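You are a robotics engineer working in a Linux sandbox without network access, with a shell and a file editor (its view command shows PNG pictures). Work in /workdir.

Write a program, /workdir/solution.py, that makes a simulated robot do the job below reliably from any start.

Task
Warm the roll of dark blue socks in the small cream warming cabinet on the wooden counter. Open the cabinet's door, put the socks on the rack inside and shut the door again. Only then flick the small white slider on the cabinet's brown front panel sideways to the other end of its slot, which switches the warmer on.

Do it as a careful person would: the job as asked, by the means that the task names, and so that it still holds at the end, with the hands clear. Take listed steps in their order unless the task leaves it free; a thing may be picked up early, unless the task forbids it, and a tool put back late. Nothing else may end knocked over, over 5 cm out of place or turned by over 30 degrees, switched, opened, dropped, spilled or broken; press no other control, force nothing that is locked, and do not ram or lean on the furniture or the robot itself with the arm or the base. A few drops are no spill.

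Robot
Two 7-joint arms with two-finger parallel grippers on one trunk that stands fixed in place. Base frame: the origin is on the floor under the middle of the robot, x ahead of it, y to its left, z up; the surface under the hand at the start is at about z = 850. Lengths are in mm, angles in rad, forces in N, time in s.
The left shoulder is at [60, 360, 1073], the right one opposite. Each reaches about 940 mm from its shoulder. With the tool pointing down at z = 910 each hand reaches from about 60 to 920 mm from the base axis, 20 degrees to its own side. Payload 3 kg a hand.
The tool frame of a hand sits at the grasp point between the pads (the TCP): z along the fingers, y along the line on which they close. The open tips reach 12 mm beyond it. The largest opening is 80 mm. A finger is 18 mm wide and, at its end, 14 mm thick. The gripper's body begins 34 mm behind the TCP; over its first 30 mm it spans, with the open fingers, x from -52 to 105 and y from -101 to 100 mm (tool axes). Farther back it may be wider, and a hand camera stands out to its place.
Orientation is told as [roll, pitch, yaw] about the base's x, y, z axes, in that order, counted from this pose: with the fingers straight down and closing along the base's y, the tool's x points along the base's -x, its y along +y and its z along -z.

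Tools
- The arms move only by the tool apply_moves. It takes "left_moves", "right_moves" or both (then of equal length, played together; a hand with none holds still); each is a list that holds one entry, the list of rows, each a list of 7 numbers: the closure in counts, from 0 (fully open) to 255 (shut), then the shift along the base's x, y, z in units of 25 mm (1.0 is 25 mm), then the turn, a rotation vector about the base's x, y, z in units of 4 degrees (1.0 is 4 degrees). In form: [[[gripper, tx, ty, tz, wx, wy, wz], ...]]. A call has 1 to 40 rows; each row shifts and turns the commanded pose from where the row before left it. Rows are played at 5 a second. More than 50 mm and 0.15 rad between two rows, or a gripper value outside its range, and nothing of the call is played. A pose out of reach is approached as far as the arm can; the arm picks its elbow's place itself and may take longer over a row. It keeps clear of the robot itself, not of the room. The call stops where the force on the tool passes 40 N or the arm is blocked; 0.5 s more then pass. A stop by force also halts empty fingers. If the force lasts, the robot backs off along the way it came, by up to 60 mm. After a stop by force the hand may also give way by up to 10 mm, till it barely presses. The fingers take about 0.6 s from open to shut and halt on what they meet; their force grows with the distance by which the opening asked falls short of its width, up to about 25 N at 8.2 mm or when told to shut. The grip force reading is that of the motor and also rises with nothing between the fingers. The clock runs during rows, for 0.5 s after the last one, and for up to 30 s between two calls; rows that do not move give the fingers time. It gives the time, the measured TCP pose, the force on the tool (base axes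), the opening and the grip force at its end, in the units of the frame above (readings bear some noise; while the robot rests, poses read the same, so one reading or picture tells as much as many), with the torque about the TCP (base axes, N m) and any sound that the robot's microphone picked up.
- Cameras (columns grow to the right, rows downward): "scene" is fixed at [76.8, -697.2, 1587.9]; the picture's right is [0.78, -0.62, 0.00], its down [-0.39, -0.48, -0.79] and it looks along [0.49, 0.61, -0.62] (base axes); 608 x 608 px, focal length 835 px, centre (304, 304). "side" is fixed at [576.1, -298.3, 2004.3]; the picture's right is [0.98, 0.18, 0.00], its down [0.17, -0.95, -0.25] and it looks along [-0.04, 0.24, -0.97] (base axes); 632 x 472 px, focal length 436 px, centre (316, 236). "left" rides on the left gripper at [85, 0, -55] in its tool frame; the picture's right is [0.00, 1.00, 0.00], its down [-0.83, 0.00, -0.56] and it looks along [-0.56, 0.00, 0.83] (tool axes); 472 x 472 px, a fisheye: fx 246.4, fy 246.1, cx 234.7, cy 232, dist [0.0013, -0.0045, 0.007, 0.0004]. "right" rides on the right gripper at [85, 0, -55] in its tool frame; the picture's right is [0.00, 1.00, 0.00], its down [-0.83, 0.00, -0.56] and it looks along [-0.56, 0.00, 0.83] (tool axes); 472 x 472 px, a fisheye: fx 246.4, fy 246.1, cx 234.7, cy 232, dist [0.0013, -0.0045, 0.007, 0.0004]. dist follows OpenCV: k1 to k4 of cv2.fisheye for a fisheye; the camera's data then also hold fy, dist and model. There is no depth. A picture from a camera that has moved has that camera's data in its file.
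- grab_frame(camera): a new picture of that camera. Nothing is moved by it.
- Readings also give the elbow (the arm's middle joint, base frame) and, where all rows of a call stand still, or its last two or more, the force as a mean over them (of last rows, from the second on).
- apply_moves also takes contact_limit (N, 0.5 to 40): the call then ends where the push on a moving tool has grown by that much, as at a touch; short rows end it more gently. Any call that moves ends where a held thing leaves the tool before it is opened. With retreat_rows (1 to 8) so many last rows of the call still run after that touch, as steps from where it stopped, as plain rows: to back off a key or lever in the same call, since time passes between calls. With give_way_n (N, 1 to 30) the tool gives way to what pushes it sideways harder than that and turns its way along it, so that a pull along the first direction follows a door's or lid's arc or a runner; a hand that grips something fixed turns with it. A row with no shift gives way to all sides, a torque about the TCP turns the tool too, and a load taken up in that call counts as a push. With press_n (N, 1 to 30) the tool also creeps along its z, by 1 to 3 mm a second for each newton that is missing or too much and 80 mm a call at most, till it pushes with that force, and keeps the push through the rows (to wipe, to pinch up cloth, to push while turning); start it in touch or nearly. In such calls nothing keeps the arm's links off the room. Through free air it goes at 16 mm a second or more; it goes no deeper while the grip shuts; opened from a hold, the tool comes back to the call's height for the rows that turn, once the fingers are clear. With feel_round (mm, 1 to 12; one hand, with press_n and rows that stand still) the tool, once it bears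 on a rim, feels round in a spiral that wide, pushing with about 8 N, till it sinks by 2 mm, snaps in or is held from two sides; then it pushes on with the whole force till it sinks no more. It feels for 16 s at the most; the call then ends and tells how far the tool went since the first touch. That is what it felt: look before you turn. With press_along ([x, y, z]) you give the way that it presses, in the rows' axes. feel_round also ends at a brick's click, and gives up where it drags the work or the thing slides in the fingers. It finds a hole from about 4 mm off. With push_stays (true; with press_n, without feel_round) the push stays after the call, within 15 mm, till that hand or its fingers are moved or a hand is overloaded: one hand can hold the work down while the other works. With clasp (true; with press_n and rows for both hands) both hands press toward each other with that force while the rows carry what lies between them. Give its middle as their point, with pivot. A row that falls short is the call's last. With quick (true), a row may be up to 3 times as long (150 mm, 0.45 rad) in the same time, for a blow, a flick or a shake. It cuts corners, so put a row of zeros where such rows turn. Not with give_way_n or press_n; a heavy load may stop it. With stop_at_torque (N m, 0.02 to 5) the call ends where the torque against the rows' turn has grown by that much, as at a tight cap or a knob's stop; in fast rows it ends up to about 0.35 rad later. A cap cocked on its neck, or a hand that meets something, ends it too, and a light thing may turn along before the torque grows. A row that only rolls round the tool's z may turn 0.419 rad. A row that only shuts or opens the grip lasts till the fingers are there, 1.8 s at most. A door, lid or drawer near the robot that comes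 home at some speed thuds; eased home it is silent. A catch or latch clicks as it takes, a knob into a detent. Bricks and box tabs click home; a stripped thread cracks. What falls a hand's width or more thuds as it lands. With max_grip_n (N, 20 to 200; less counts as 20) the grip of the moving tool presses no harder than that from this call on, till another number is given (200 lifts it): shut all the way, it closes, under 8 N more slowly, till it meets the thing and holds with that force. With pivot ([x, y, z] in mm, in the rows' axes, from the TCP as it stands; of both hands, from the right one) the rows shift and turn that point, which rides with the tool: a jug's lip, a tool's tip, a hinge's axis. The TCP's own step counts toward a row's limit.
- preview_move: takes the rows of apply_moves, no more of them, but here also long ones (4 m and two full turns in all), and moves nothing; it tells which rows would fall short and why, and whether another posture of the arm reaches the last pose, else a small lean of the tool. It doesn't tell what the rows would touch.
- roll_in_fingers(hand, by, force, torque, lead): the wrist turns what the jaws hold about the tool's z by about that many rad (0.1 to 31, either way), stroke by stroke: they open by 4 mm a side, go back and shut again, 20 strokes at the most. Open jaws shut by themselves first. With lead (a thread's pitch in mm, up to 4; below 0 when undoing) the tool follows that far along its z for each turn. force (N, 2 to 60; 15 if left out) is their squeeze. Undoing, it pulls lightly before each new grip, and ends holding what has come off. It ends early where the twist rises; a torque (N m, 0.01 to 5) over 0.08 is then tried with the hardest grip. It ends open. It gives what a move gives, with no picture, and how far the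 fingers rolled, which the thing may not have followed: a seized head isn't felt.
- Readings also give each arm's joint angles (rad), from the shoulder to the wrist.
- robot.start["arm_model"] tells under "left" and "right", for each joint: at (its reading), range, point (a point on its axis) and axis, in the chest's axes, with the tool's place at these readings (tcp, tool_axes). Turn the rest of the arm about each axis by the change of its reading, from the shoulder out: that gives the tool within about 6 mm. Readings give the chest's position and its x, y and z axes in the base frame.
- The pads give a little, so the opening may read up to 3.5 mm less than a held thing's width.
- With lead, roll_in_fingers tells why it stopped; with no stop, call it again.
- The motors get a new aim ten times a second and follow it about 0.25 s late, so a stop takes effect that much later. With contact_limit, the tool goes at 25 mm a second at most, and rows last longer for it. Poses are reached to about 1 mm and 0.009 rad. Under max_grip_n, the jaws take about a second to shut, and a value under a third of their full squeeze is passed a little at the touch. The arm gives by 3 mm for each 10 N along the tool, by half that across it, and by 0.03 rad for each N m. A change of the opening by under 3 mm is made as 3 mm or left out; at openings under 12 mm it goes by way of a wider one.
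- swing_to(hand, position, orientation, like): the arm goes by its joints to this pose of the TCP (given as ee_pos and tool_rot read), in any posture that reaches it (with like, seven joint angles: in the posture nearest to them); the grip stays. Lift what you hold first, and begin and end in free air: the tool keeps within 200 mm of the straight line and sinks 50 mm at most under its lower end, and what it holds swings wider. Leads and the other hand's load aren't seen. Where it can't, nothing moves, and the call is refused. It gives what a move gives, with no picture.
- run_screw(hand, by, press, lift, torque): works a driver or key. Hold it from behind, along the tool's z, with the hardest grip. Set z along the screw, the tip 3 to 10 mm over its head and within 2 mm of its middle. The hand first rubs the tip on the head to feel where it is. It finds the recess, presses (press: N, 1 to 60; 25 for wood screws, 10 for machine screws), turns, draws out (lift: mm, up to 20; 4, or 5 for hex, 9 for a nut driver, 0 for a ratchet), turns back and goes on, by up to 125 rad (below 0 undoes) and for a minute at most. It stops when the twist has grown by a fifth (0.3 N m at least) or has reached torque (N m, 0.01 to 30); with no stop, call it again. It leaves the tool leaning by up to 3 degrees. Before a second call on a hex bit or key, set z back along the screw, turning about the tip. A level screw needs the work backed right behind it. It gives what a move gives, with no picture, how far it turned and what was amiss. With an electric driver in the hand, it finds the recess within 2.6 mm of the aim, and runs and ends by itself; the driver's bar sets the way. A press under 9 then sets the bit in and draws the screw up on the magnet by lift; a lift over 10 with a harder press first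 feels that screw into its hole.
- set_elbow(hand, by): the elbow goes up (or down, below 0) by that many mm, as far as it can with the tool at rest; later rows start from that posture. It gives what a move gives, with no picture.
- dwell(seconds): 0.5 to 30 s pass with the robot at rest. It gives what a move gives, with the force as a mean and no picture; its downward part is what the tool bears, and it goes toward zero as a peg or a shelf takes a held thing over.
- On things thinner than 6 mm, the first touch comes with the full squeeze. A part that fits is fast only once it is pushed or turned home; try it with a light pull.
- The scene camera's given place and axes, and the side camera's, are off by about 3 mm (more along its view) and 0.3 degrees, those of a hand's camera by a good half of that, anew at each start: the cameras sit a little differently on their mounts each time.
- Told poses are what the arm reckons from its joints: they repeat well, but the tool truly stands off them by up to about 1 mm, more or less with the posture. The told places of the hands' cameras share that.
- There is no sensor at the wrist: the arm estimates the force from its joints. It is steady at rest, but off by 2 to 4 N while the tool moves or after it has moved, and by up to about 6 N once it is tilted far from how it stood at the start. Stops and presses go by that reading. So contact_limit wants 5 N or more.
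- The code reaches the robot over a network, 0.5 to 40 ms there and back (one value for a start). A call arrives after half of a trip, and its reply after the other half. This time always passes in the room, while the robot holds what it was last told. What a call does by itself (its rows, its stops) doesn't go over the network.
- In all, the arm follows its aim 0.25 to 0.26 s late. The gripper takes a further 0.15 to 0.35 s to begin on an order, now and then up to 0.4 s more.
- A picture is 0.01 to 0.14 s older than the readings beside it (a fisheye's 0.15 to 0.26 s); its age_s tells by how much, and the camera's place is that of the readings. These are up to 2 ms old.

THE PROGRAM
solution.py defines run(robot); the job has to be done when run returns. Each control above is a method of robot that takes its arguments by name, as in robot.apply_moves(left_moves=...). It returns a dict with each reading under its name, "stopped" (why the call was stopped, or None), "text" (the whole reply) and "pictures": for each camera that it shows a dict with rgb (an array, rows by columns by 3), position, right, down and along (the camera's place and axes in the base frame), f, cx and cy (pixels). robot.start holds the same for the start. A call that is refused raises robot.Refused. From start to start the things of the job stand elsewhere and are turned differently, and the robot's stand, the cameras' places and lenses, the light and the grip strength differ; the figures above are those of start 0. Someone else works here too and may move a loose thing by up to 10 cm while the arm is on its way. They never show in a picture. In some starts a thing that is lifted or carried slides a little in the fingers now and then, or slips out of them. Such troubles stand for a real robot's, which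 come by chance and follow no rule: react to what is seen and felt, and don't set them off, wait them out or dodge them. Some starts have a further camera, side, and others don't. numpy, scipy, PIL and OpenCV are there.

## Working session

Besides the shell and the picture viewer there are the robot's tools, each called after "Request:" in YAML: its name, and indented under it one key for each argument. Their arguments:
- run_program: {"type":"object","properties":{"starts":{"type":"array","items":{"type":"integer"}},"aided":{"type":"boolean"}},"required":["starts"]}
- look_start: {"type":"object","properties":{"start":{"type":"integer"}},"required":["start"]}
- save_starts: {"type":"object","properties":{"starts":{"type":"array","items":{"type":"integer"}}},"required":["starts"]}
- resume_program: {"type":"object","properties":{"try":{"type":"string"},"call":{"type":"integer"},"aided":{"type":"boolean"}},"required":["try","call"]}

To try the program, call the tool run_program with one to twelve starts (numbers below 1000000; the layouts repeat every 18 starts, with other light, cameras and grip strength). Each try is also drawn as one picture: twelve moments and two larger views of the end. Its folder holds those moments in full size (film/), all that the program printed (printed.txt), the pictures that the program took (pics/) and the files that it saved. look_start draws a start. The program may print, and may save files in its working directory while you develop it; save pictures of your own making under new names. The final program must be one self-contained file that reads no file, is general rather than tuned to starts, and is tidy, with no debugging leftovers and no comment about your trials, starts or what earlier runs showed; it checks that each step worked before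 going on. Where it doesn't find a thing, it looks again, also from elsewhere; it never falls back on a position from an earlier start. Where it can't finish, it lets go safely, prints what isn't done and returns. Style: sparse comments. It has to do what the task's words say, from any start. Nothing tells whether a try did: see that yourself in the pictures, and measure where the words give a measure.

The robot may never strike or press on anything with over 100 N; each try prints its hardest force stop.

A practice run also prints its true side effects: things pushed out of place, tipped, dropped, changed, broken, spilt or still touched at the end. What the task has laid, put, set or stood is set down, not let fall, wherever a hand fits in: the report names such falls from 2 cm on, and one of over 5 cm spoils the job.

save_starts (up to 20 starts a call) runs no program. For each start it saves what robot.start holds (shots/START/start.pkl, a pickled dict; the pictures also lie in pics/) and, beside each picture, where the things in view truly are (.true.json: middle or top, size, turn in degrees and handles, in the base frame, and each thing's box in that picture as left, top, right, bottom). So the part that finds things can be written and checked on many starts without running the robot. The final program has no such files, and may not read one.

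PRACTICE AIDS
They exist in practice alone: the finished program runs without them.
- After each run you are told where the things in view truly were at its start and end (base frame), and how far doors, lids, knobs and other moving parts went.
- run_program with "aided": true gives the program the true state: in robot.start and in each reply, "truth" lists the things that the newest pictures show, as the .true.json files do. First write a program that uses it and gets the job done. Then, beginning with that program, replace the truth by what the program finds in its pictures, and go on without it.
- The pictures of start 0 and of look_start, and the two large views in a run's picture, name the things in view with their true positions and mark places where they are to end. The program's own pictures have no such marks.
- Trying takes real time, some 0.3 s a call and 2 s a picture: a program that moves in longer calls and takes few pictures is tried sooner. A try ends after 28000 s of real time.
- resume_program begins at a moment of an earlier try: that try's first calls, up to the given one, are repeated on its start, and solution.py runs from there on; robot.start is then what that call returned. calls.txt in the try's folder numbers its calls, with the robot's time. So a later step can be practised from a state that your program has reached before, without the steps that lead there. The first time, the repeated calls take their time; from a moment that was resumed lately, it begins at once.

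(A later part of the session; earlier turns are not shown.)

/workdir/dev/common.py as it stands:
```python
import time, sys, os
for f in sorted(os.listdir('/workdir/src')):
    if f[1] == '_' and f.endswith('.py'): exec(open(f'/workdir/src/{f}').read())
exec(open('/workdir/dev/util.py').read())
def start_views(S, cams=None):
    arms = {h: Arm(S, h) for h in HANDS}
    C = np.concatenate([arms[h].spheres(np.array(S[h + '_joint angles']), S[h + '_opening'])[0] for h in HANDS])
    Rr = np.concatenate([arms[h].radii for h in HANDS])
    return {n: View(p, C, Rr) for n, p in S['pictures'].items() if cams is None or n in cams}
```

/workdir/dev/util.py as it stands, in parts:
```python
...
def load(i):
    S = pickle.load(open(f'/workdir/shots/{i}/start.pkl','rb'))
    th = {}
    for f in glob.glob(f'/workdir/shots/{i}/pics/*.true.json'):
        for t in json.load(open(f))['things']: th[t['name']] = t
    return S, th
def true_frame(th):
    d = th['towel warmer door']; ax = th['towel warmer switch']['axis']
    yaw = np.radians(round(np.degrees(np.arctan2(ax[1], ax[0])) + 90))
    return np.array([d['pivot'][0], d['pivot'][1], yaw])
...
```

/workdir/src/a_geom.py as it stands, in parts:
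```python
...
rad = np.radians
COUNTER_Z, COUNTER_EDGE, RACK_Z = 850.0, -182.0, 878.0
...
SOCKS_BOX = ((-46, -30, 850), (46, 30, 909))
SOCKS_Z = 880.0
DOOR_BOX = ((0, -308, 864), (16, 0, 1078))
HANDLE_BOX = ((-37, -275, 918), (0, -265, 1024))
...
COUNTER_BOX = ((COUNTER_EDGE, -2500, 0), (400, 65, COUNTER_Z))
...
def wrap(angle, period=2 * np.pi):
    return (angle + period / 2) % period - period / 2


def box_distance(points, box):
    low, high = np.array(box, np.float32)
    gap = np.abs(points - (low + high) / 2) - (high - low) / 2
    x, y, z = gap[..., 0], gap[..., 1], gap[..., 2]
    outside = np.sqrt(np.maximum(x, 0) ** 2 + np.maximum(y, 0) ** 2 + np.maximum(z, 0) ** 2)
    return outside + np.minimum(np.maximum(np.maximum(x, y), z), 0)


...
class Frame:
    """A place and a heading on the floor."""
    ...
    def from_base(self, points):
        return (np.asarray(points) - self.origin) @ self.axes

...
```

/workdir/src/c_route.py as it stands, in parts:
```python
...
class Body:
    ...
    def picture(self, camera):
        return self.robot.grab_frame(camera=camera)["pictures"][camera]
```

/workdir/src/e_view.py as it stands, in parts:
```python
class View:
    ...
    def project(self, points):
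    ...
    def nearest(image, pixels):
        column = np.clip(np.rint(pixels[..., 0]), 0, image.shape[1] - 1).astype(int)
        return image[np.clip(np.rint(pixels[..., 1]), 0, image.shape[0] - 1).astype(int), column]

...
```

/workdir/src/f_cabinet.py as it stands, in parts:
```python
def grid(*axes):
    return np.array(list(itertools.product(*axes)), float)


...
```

View /workdir/pics/ov.png

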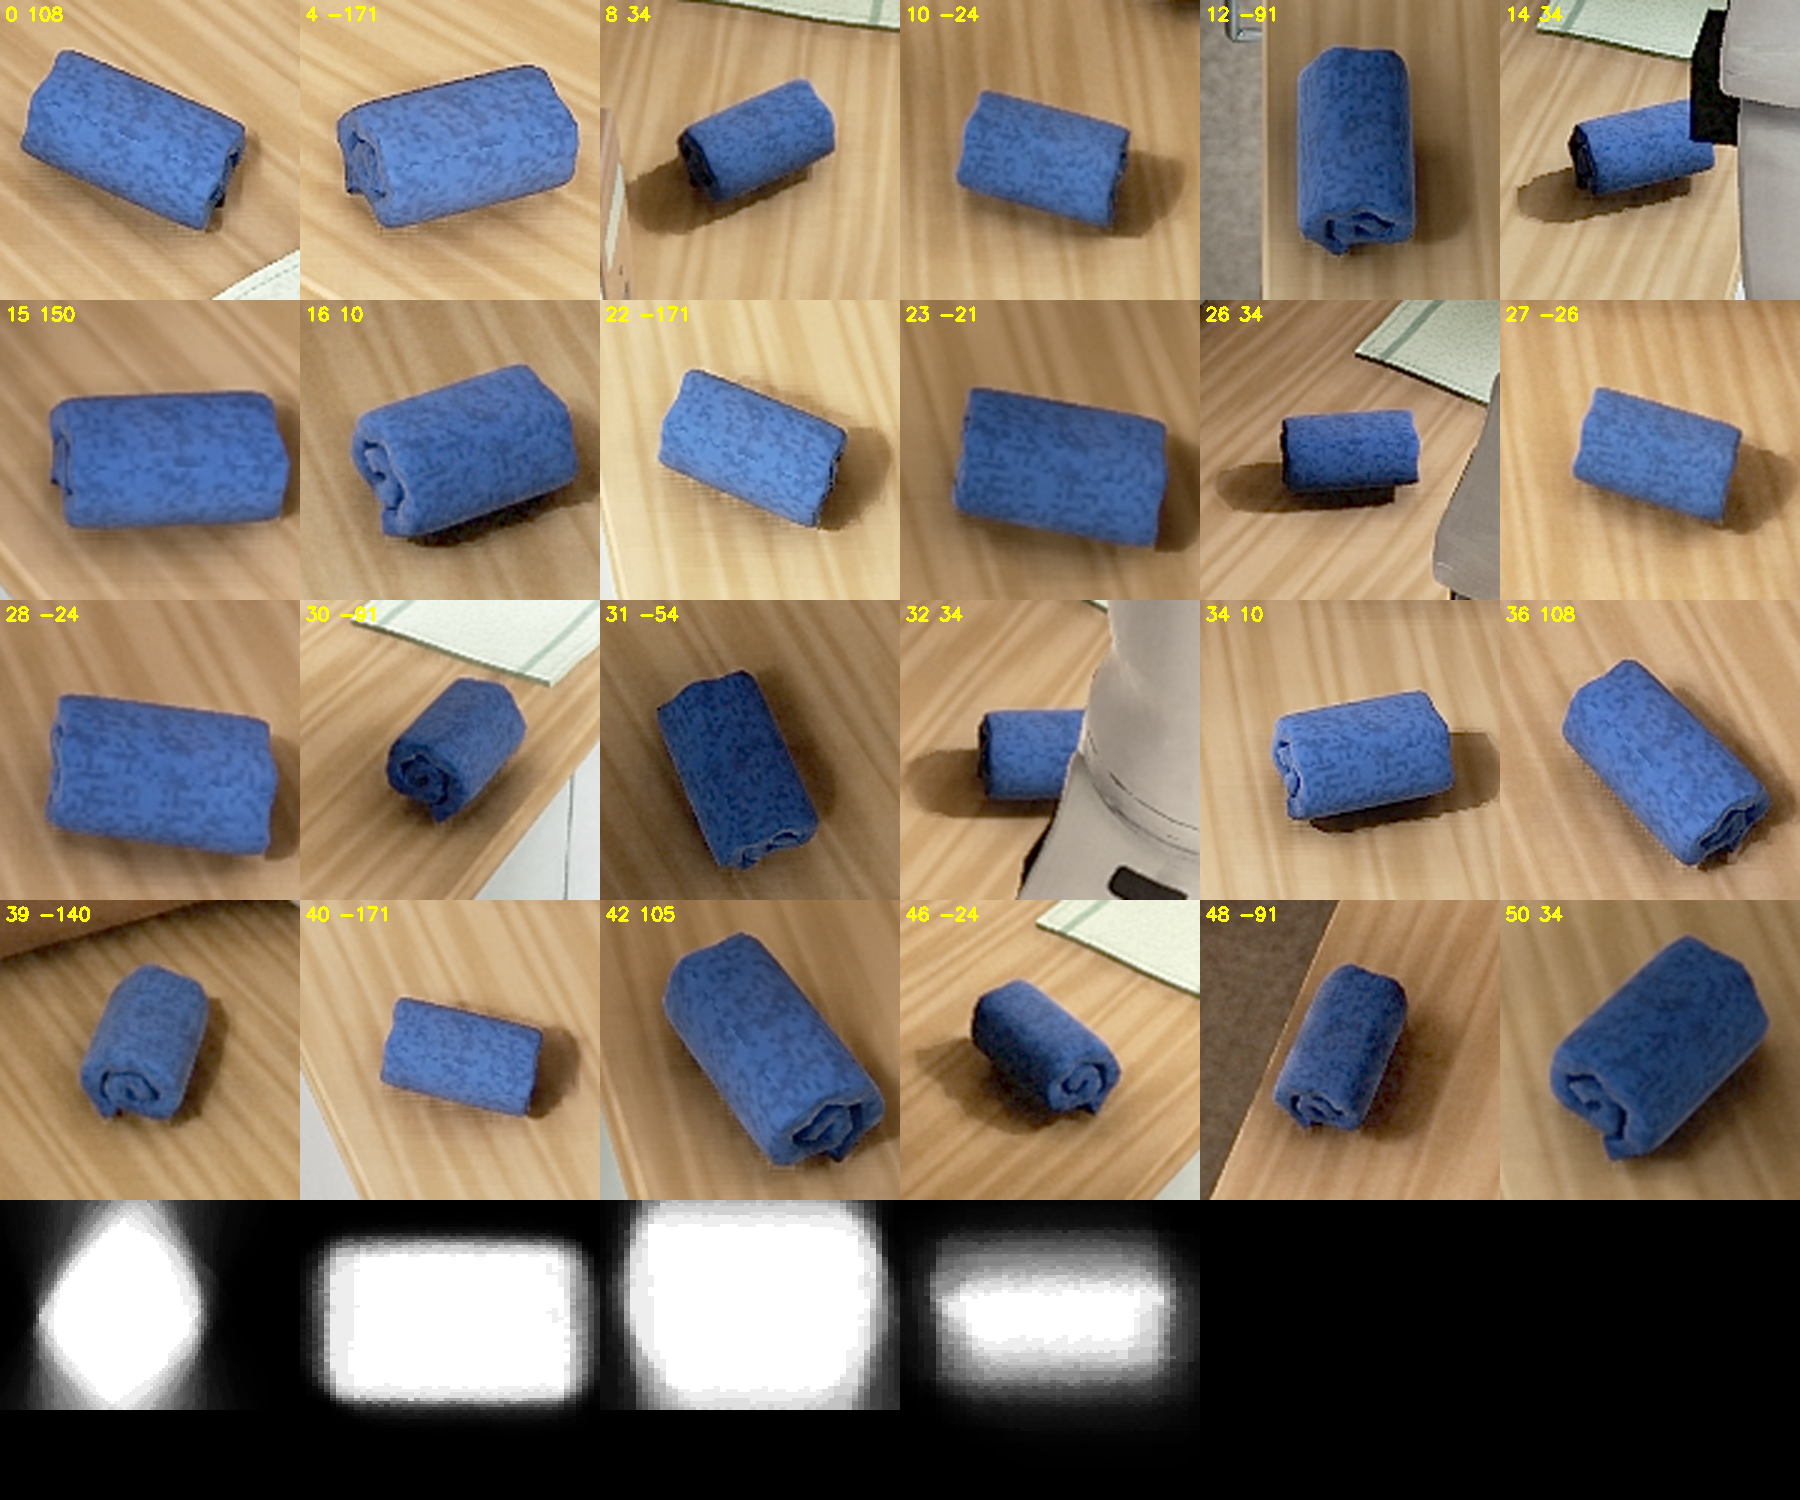

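```bash
cd /workdir && cat > src/g_socks.py <<'EOF'


class Socks(Frame):
    """The roll's middle, its heading and the rise of its axis."""

    def __init__(self, x, y, z, yaw, pitch=0.0):
        super().__init__(x, y, yaw)
        self.middle, self.pitch = np.array([x, y, z]), pitch
        self.along = self.axes @ (np.cos(pitch), 0, np.sin(pitch))
        self.foot = z - (SOCKS_Z - COUNTER_Z) * np.cos(pitch) - (ROLL_HALF - ROLL_ROUND / 2) * abs(np.sin(pitch))

    def like(self, other):
        """The same lie, told with the heading that is nearer to the other's."""
        if np.cos(self.yaw - other.yaw) >= 0:
            return self
        return Socks(*self.middle, self.yaw + np.pi, -self.pitch)

    def distance(self, points):
        offset = points - self.middle
        axial = offset @ self.along
        radial = np.sqrt(np.maximum((offset ** 2).sum(-1) - axial ** 2, 0)) - ROLL_RADIUS + ROLL_ROUND
        axial = np.abs(axial) - ROLL_HALF + ROLL_ROUND
        return (np.hypot(np.maximum(radial, 0), np.maximum(axial, 0))
                + np.minimum(np.maximum(radial, axial), 0) - ROLL_ROUND)

    def ray_miss(self, eye, rays):
        depths = (rays @ (self.middle - eye))[:, None] + np.linspace(-52, 52, 35)
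        return self.distance(eye + depths[..., None] * rays[:, None]).min(1)


def blue_patches(view):
    """Masks of the deep blue patches in a picture."""
    red, green, blue = np.moveaxis(view.log, -1, 0)
    labels, count = ndimage.label(ndimage.binary_opening(blue - (red + green) / 2 > 0.25))
    for label in range(1, count + 1):
        mask = labels == label
        deep = mask & (blue - green > 0.4) & (green - red > 0.12)
        if deep.sum() > max(25, 0.35 * mask.sum()):
            yield ndimage.binary_fill_holes(mask)


def sight_socks(view, cabinet):
    """The largest blue patch that could be the roll on the counter: area, rough place and mask."""
    found = []
    for mask in blue_patches(view):
        ray = view.rays[mask].mean(0)
        depth = (SOCKS_Z + 10 - view.eye[2]) / min(ray[2], -1e-6)
        place = view.eye + depth * ray
        area = mask.sum() * (depth / view.data["f"]) ** 2
        if box_distance(cabinet.from_base(place), COUNTER_BOX) < 75 and 500 < area < 14000:
            found.append((area, place, mask))
    return max(found, key=lambda hit: hit[0], default=None)


def outline(view, mask):
    contour = max(cv2.findContours(mask.astype(np.uint8), cv2.RETR_EXTERNAL, cv2.CHAIN_APPROX_NONE)[0], key=len)
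    columns, rows = contour[::len(contour) // 60 + 1, 0].T
    return view.rays[rows, columns][view.free[rows, columns]].astype(float)


def find_socks(views, cabinet):
    """Fit the roll to its outlines. Gives it with the share of it that is seen, or (None, 0)."""
    sights = [(view, *hit) for view in views for hit in [sight_socks(view, cabinet)] if hit]
    if not sights:
        return None, 0.0
    lead, _, place, mask = max(sights, key=lambda s: min(s[1], 4000) ** 2 / np.linalg.norm(s[2] - s[0].eye))
    outlines = [(view.eye, outline(view, patch), 1 + np.linalg.norm(spot - view.eye) / 150)
                for view, _, spot, patch in sights if np.linalg.norm(spot - place) < 90]
    ray = lead.rays[mask].mean(0)
    fits = []
    for rise, pitch, slack, oddity in LIES:
        start = lead.eye + ray * (SOCKS_Z + rise - lead.eye[2]) / ray[2]
        x, y, _ = cabinet.from_base(start)
        if rise > 0 and pitch < 1 and (x < -60 or not -330 < y < 0):
            continue

        def residuals(state):
            roll = Socks(*state)
            misses = np.concatenate([roll.ray_miss(eye, rays) / noise for eye, rays, noise in outlines])
            # An outline that runs inside the roll may be the edge of something in front of it.
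            soft = misses / np.sqrt(np.hypot(1, misses) + np.minimum(misses, 0) ** 2 / 2)
            return np.r_[soft / 2, (state[2] - start[2]) / slack, (state[4] - pitch) * 60 / slack]

        for yaw in rad((0, 60, 120)) if slack < 2 else cabinet.yaw + rad((-50, 0, 50)):
            fit = optimize.least_squares(residuals, (*start, yaw, pitch), x_scale=(1, 1, 1, 0.03, 0.03),
                                         max_nfev=20, ftol=1e-3)
            fits.append((fit.cost + oddity, Socks(*fit.x)))
    roll = min(fits, key=lambda fit: fit[0])[1]
    inner = roll.middle + grid(*[np.arange(-40, 41, 8)] * 3)
    inner = inner[roll.distance(inner) < -3]
    return roll, max(view.nearest(patch, view.project(inner)).mean() for view, _, _, patch in sights)


# Ways the roll may lie: rise over its height on the counter, pitch, slack in both, and how unlikely it is.
LIES = ((0, 0.0, 0.5, 0), (RACK_Z - COUNTER_Z, 0.0, 0.5, 0), (12, 0.4, 8, 3), (13, np.pi / 2, 0.5, 4))
EOF
python3 - <<'EOF'
s=open('/workdir/src/a_geom.py').read()
s=s.replace("SOCKS_Z = 880.0\n","SOCKS_Z, ROLL_RADIUS, ROLL_HALF, ROLL_ROUND = 880.0, 27.5, 43.0, 7.0\n")
open('/workdir/src/a_geom.py','w').write(s)
EOF
cat > dev/t11.py <<'EOF'
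exec(open('/workdir/dev/common.py').read())
cams=sys.argv[3].split(',') if len(sys.argv)>3 else None
for i in range(int(sys.argv[1]),int(sys.argv[2])):
    S,th=load(i); cab=Frame(*true_frame(th)); V=start_views(S,cams); t0=time.time()
    t=th.get('rolled socks'); r,sh=find_socks(list(V.values()),cab)
    seen=[n for n,v in V.items() if sight_socks(v,cab)]
    if r is None or t is None: print(i,r,t is None); continue
    f=Frame(*t['centre'][:2],rad(t['yaw']))
    print(i,f.from_base(r.middle).round(1),round(np.degrees(wrap(r.yaw-f.yaw,np.pi))),round(np.degrees(r.pitch)),'%.2f'%sh,seen,'%.1f'%(time.time()-t0),flush=True)
EOF
OMP_NUM_THREADS=1 python3 dev/t11.py 0 54 > /tmp/a.txt & OMP_NUM_THREADS=1 python3 dev/t11.py 0 54 scene,left,right > /tmp/b.txt; wait; paste /tmp/a.txt /tmp/b.txt | column -t -s$'\t'
```

```text
bash: column: command not found
```

```bash
cd /workdir && paste /tmp/a.txt /tmp/b.txt | expand -t 80
```

```text
0 [  3.5  -0.2 880. ] 1 0 0.98 ['scene', 'right', 'side'] 0.6                   0 [  4.8   0.1 880. ] -5 0 0.97 ['scene', 'right'] 0.2
1 [  1.3   2.2 880. ] 8 0 0.97 ['scene', 'right', 'side'] 0.4                   1 [  3.1  -5.2 880. ] -4 0 0.92 ['scene', 'right'] 0.4
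2 [  1.   -5.9 880. ] -1 0 1.00 ['scene', 'right', 'left', 'side'] 0.4          2 [ -0.   -6.2 880. ] -2 0 1.00 ['scene', 'right', 'left'] 0.3
3 [ -4.5  -5.5 880. ] -1 0 1.00 ['scene', 'right', 'left', 'side'] 0.7          3 [ -4.7  -4.5 880. ] -2 0 1.00 ['scene', 'right', 'left'] 0.5
4 [ -2.2  -1.8 880. ] -3 0 1.00 ['scene', 'right', 'left', 'side'] 0.4          4 [ -3.8  -2.9 880. ] 0 0 1.00 ['scene', 'right', 'left'] 0.4
5 [ -0.2  -6.6 880. ] 2 0 1.00 ['scene', 'right', 'left', 'side'] 0.5           5 [  1.9  -7.4 880. ] 2 0 0.99 ['scene', 'right', 'left'] 0.4
6 [ -3.8  -1.  880. ] -5 0 0.98 ['scene', 'right', 'side'] 0.4                  6 [ -7.3  -3.6 880. ] 1 0 0.99 ['scene', 'right'] 0.4
7 [ -0.3  -4.4 880. ] 0 0 1.00 ['scene', 'right', 'left', 'side'] 0.5           7 [ -1.7  -5.  880. ] -1 0 0.97 ['scene', 'right', 'left'] 0.5
8 [ -0.5  -4.2 880. ] 6 0 1.00 ['scene', 'right', 'left', 'side'] 0.5           8 [ -2.1  -4.1 880. ] 6 0 0.99 ['scene', 'right', 'left'] 0.4
9 [ -0.2  -4.2 879.9] 0 0 1.00 ['scene', 'right', 'left', 'side'] 0.4           9 [  1.3  -4.5 880. ] 0 0 1.00 ['scene', 'right', 'left'] 0.4
10 [ -2.6  -7.1 880. ] 1 0 1.00 ['scene', 'right', 'left', 'side'] 0.5          10 [ -3.   -7.3 880. ] 0 0 1.00 ['scene', 'right', 'left'] 0.4
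11 [  3.5  -6.6 880. ] -2 0 0.99 ['scene', 'right', 'left', 'side'] 0.6         11 [  3.6  -6.5 880. ] -2 0 0.99 ['scene', 'right', 'left'] 0.4
12 [  0.2  -5.3 880. ] 0 0 0.99 ['scene', 'right', 'side'] 0.3                  12 [ -0.2  -5.2 880. ] -2 0 0.99 ['scene', 'right'] 0.3
13 [ -1.4  -7.1 880. ] -1 0 1.00 ['scene', 'right', 'left', 'side'] 0.6         13 [  0.6  -7.3 880. ] 0 0 1.00 ['scene', 'right', 'left'] 0.4
14 [ -0.5  -5.4 880. ] 1 0 1.00 ['scene', 'right', 'left', 'side'] 0.4          14 [ -0.4  -5.4 880. ] 1 0 1.00 ['scene', 'right', 'left'] 0.3
15 [ -2.   -1.8 880. ] -3 0 0.99 ['scene', 'right', 'side'] 0.3                 15 [ -2.6  -2.3 879.9] -4 0 0.99 ['scene', 'right'] 0.3
16 [  2.9  -1.7 880. ] -1 0 1.00 ['scene', 'right', 'left', 'side'] 0.5         16 [  2.7  -1.8 880. ] -3 0 1.00 ['scene', 'right', 'left'] 0.3
17 [ -2.1  -4.6 880. ] 0 0 1.00 ['scene', 'right', 'left', 'side'] 0.4          17 [ -1.8  -4.5 880. ] 0 0 1.00 ['scene', 'right', 'left'] 0.3
18 [ -4.8  -2.8 880. ] 1 0 0.96 ['scene', 'right', 'side'] 0.5                  18 [ -5.   -2.9 880. ] 1 0 0.96 ['scene', 'right'] 0.4
19 [  2.   -5.6 880. ] -1 0 1.00 ['scene', 'right', 'left', 'side'] 0.5         19 [ -1.9  -1.8 880. ] 7 0 0.99 ['scene', 'right', 'left'] 0.4
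20 [  1.8  -8.4 880. ] -1 0 1.00 ['scene', 'right', 'left', 'side'] 0.5         20 [  1.4  -9.  880. ] -3 0 1.00 ['scene', 'right', 'left'] 0.4
21 [  0.5  -5.6 880. ] 2 0 1.00 ['scene', 'right', 'left', 'side'] 0.7          21 [ -0.3  -3.  880. ] -2 0 0.99 ['scene', 'right', 'left'] 0.6
22 [  0.5  -3.3 880. ] 2 0 1.00 ['scene', 'right', 'left', 'side'] 0.5          22 [ -0.1  -2.9 880. ] 3 0 1.00 ['scene', 'right', 'left'] 0.4
23 [  2.1  -7.1 880. ] -1 0 1.00 ['scene', 'right', 'left', 'side'] 0.5         23 [  2.7  -6.8 880. ] -1 0 1.00 ['scene', 'right', 'left'] 0.4
24 [ -0.2  -1.7 880. ] -6 0 0.99 ['scene', 'right', 'left', 'side'] 0.5         24 [ -2.8   0.9 880. ] -2 0 1.00 ['scene', 'right', 'left'] 0.4
25 [ -4.4  -4.4 880. ] 0 0 1.00 ['scene', 'right', 'left', 'side'] 0.5          25 [ -4.7  -4.1 880. ] 0 0 1.00 ['scene', 'right', 'left'] 0.5
26 [ -0.6  -2.9 880. ] -6 0 0.99 ['scene', 'right', 'left', 'side'] 0.5         26 [ -1.1  -4.7 880. ] -4 0 0.98 ['scene', 'right', 'left'] 0.4
27 [  0.8  -3.7 880. ] 3 0 1.00 ['scene', 'right', 'left', 'side'] 0.4          27 [  1.6  -3.5 880. ] 3 0 1.00 ['scene', 'right', 'left'] 0.4
28 [  0.4  -7.4 879.9] 0 0 1.00 ['scene', 'right', 'left', 'side'] 0.5          28 [  1.4  -7.8 879.9] 0 0 1.00 ['scene', 'right', 'left'] 0.4
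29 [ -2.9  -6.6 879.9] -1 0 1.00 ['scene', 'right', 'left', 'side'] 0.5         29 [  1.5  -6.9 880. ] 0 0 1.00 ['scene', 'right', 'left'] 0.5
30 [  2.   -4.8 880. ] 1 0 1.00 ['scene', 'right', 'left', 'side'] 0.5          30 [  2.2  -5.1 880.1] 1 0 1.00 ['scene', 'right', 'left'] 0.4
31 [  2.4  -6.9 880. ] -3 0 0.98 ['scene', 'right', 'left', 'side'] 0.4         31 [  3.4 -10.  880. ] -2 0 1.00 ['scene', 'right', 'left'] 0.3
32 [ -4.6   0.3 880. ] 1 0 1.00 ['scene', 'right', 'left', 'side'] 0.5          32 [ -5.4  -0.2 880. ] 2 0 0.99 ['scene', 'right', 'left'] 0.4
33 [  0.4  -3.1 879.9] 0 0 1.00 ['scene', 'right', 'left', 'side'] 0.5          33 [ -0.4  -4.  879.9] -1 0 0.99 ['scene', 'right', 'left'] 0.4
34 [ -0.5  -6.  880. ] -1 0 0.99 ['scene', 'right', 'left', 'side'] 0.5         34 [ -0.2  -6.1 880. ] -1 0 0.99 ['scene', 'right', 'left'] 0.4
35 [  0.   -7.5 879.9] 1 0 1.00 ['scene', 'right', 'left', 'side'] 0.5          35 [ -0.   -7.6 879.9] 1 0 1.00 ['scene', 'right', 'left'] 0.4
36 [ -4.7   0.4 880. ] -5 0 0.99 ['scene', 'right', 'left', 'side'] 0.6         36 [ -5.8   0.1 880. ] -5 0 0.99 ['scene', 'right', 'left'] 0.4
37 [  5.4  -8.1 880. ] -4 0 0.92 ['scene', 'right', 'side'] 0.4                 37 [  6.4  -9.5 880. ] -4 0 0.87 ['scene', 'right'] 0.3
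38 [  3.6  -4.  880. ] 1 0 1.00 ['scene', 'right', 'side'] 0.4                  38 [ -0.1  -4.1 880. ] 0 0 1.00 ['scene', 'right'] 0.2
39 [ -1.1  -4.5 880. ] -1 0 1.00 ['scene', 'right', 'left', 'side'] 0.4         39 [ -1.6  -4.6 880. ] 0 0 1.00 ['scene', 'right', 'left'] 0.3
40 [ -3.3  -4.5 880. ] 3 0 0.97 ['scene', 'right', 'left', 'side'] 0.5          40 [ -4.9   1.7 880. ] -7 0 0.99 ['scene', 'right', 'left'] 0.4
41 [  1.8  -6.9 880. ] -2 0 0.99 ['scene', 'right', 'left', 'side'] 0.5         41 [  1.9  -6.6 880. ] -2 0 1.00 ['scene', 'right', 'left'] 0.3
42 [ -1.1  -4.1 880. ] 2 0 0.99 ['scene', 'right', 'left', 'side'] 0.5          42 [ -1.   -4.4 880. ] 2 0 0.99 ['scene', 'right', 'left'] 0.3
43 [ -2.8  -3.3 880. ] 0 0 1.00 ['scene', 'right', 'left', 'side'] 0.6          43 [ -3.2  -3.2 880. ] 0 0 0.98 ['scene', 'right', 'left'] 0.5
44 [  0.2  -6.  880. ] -1 0 0.99 ['scene', 'right', 'left', 'side'] 0.6         44 [ -1.8  -2.9 880. ] 8 0 0.96 ['scene', 'right', 'left'] 0.3
45 [ -1.7  -9.2 880. ] -3 0 0.99 ['scene', 'right', 'left', 'side'] 0.6         45 [ -1.5  -9.3 880. ] -3 0 0.99 ['scene', 'right', 'left'] 0.4
46 [  2.1  -4.6 880. ] 0 0 1.00 ['scene', 'right', 'left', 'side'] 0.5          46 [  3.   -4.6 880. ] 0 0 1.00 ['scene', 'right', 'left'] 0.3
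47 [  0.5  -7.8 880. ] -1 0 1.00 ['scene', 'right', 'left', 'side'] 0.5         47 [  0.9  -7.9 880. ] -1 0 1.00 ['scene', 'right', 'left'] 0.4
48 [ -0.   -4.2 880. ] 0 0 1.00 ['scene', 'right', 'side'] 0.5                  48 [  0.9  -4.  880. ] 0 0 1.00 ['scene', 'right'] 0.3
49 [ -0.6  -5.7 880. ] -1 0 1.00 ['scene', 'right', 'left', 'side'] 0.5         49 [ -0.5  -5.9 880. ] -2 0 0.99 ['scene', 'right', 'left'] 0.4
50 [  0.9  -2.5 880. ] 0 0 1.00 ['scene', 'right', 'left', 'side'] 0.6          50 [  1.5  -3.  880. ] -4 0 0.99 ['scene', 'right', 'left'] 0.4
51 [  0.   -1.7 880. ] 1 0 1.00 ['scene', 'right', 'side'] 0.7                  51 [  1.5  -0.5 880. ] 2 0 1.00 ['scene', 'right'] 0.2
52 [ -0.1  -4.6 880.1] 1 0 1.00 ['scene', 'right', 'left', 'side'] 0.5          52 [  1.6  -3.3 880. ] 3 0 1.00 ['scene', 'right', 'left'] 0.2
53 [  1.9  -6.1 880. ] -1 0 1.00 ['scene', 'right', 'left', 'side'] 0.4         53 [  2.1  -5.5 880. ] -1 0 1.00 ['scene', 'right', 'left'] 0.2
```

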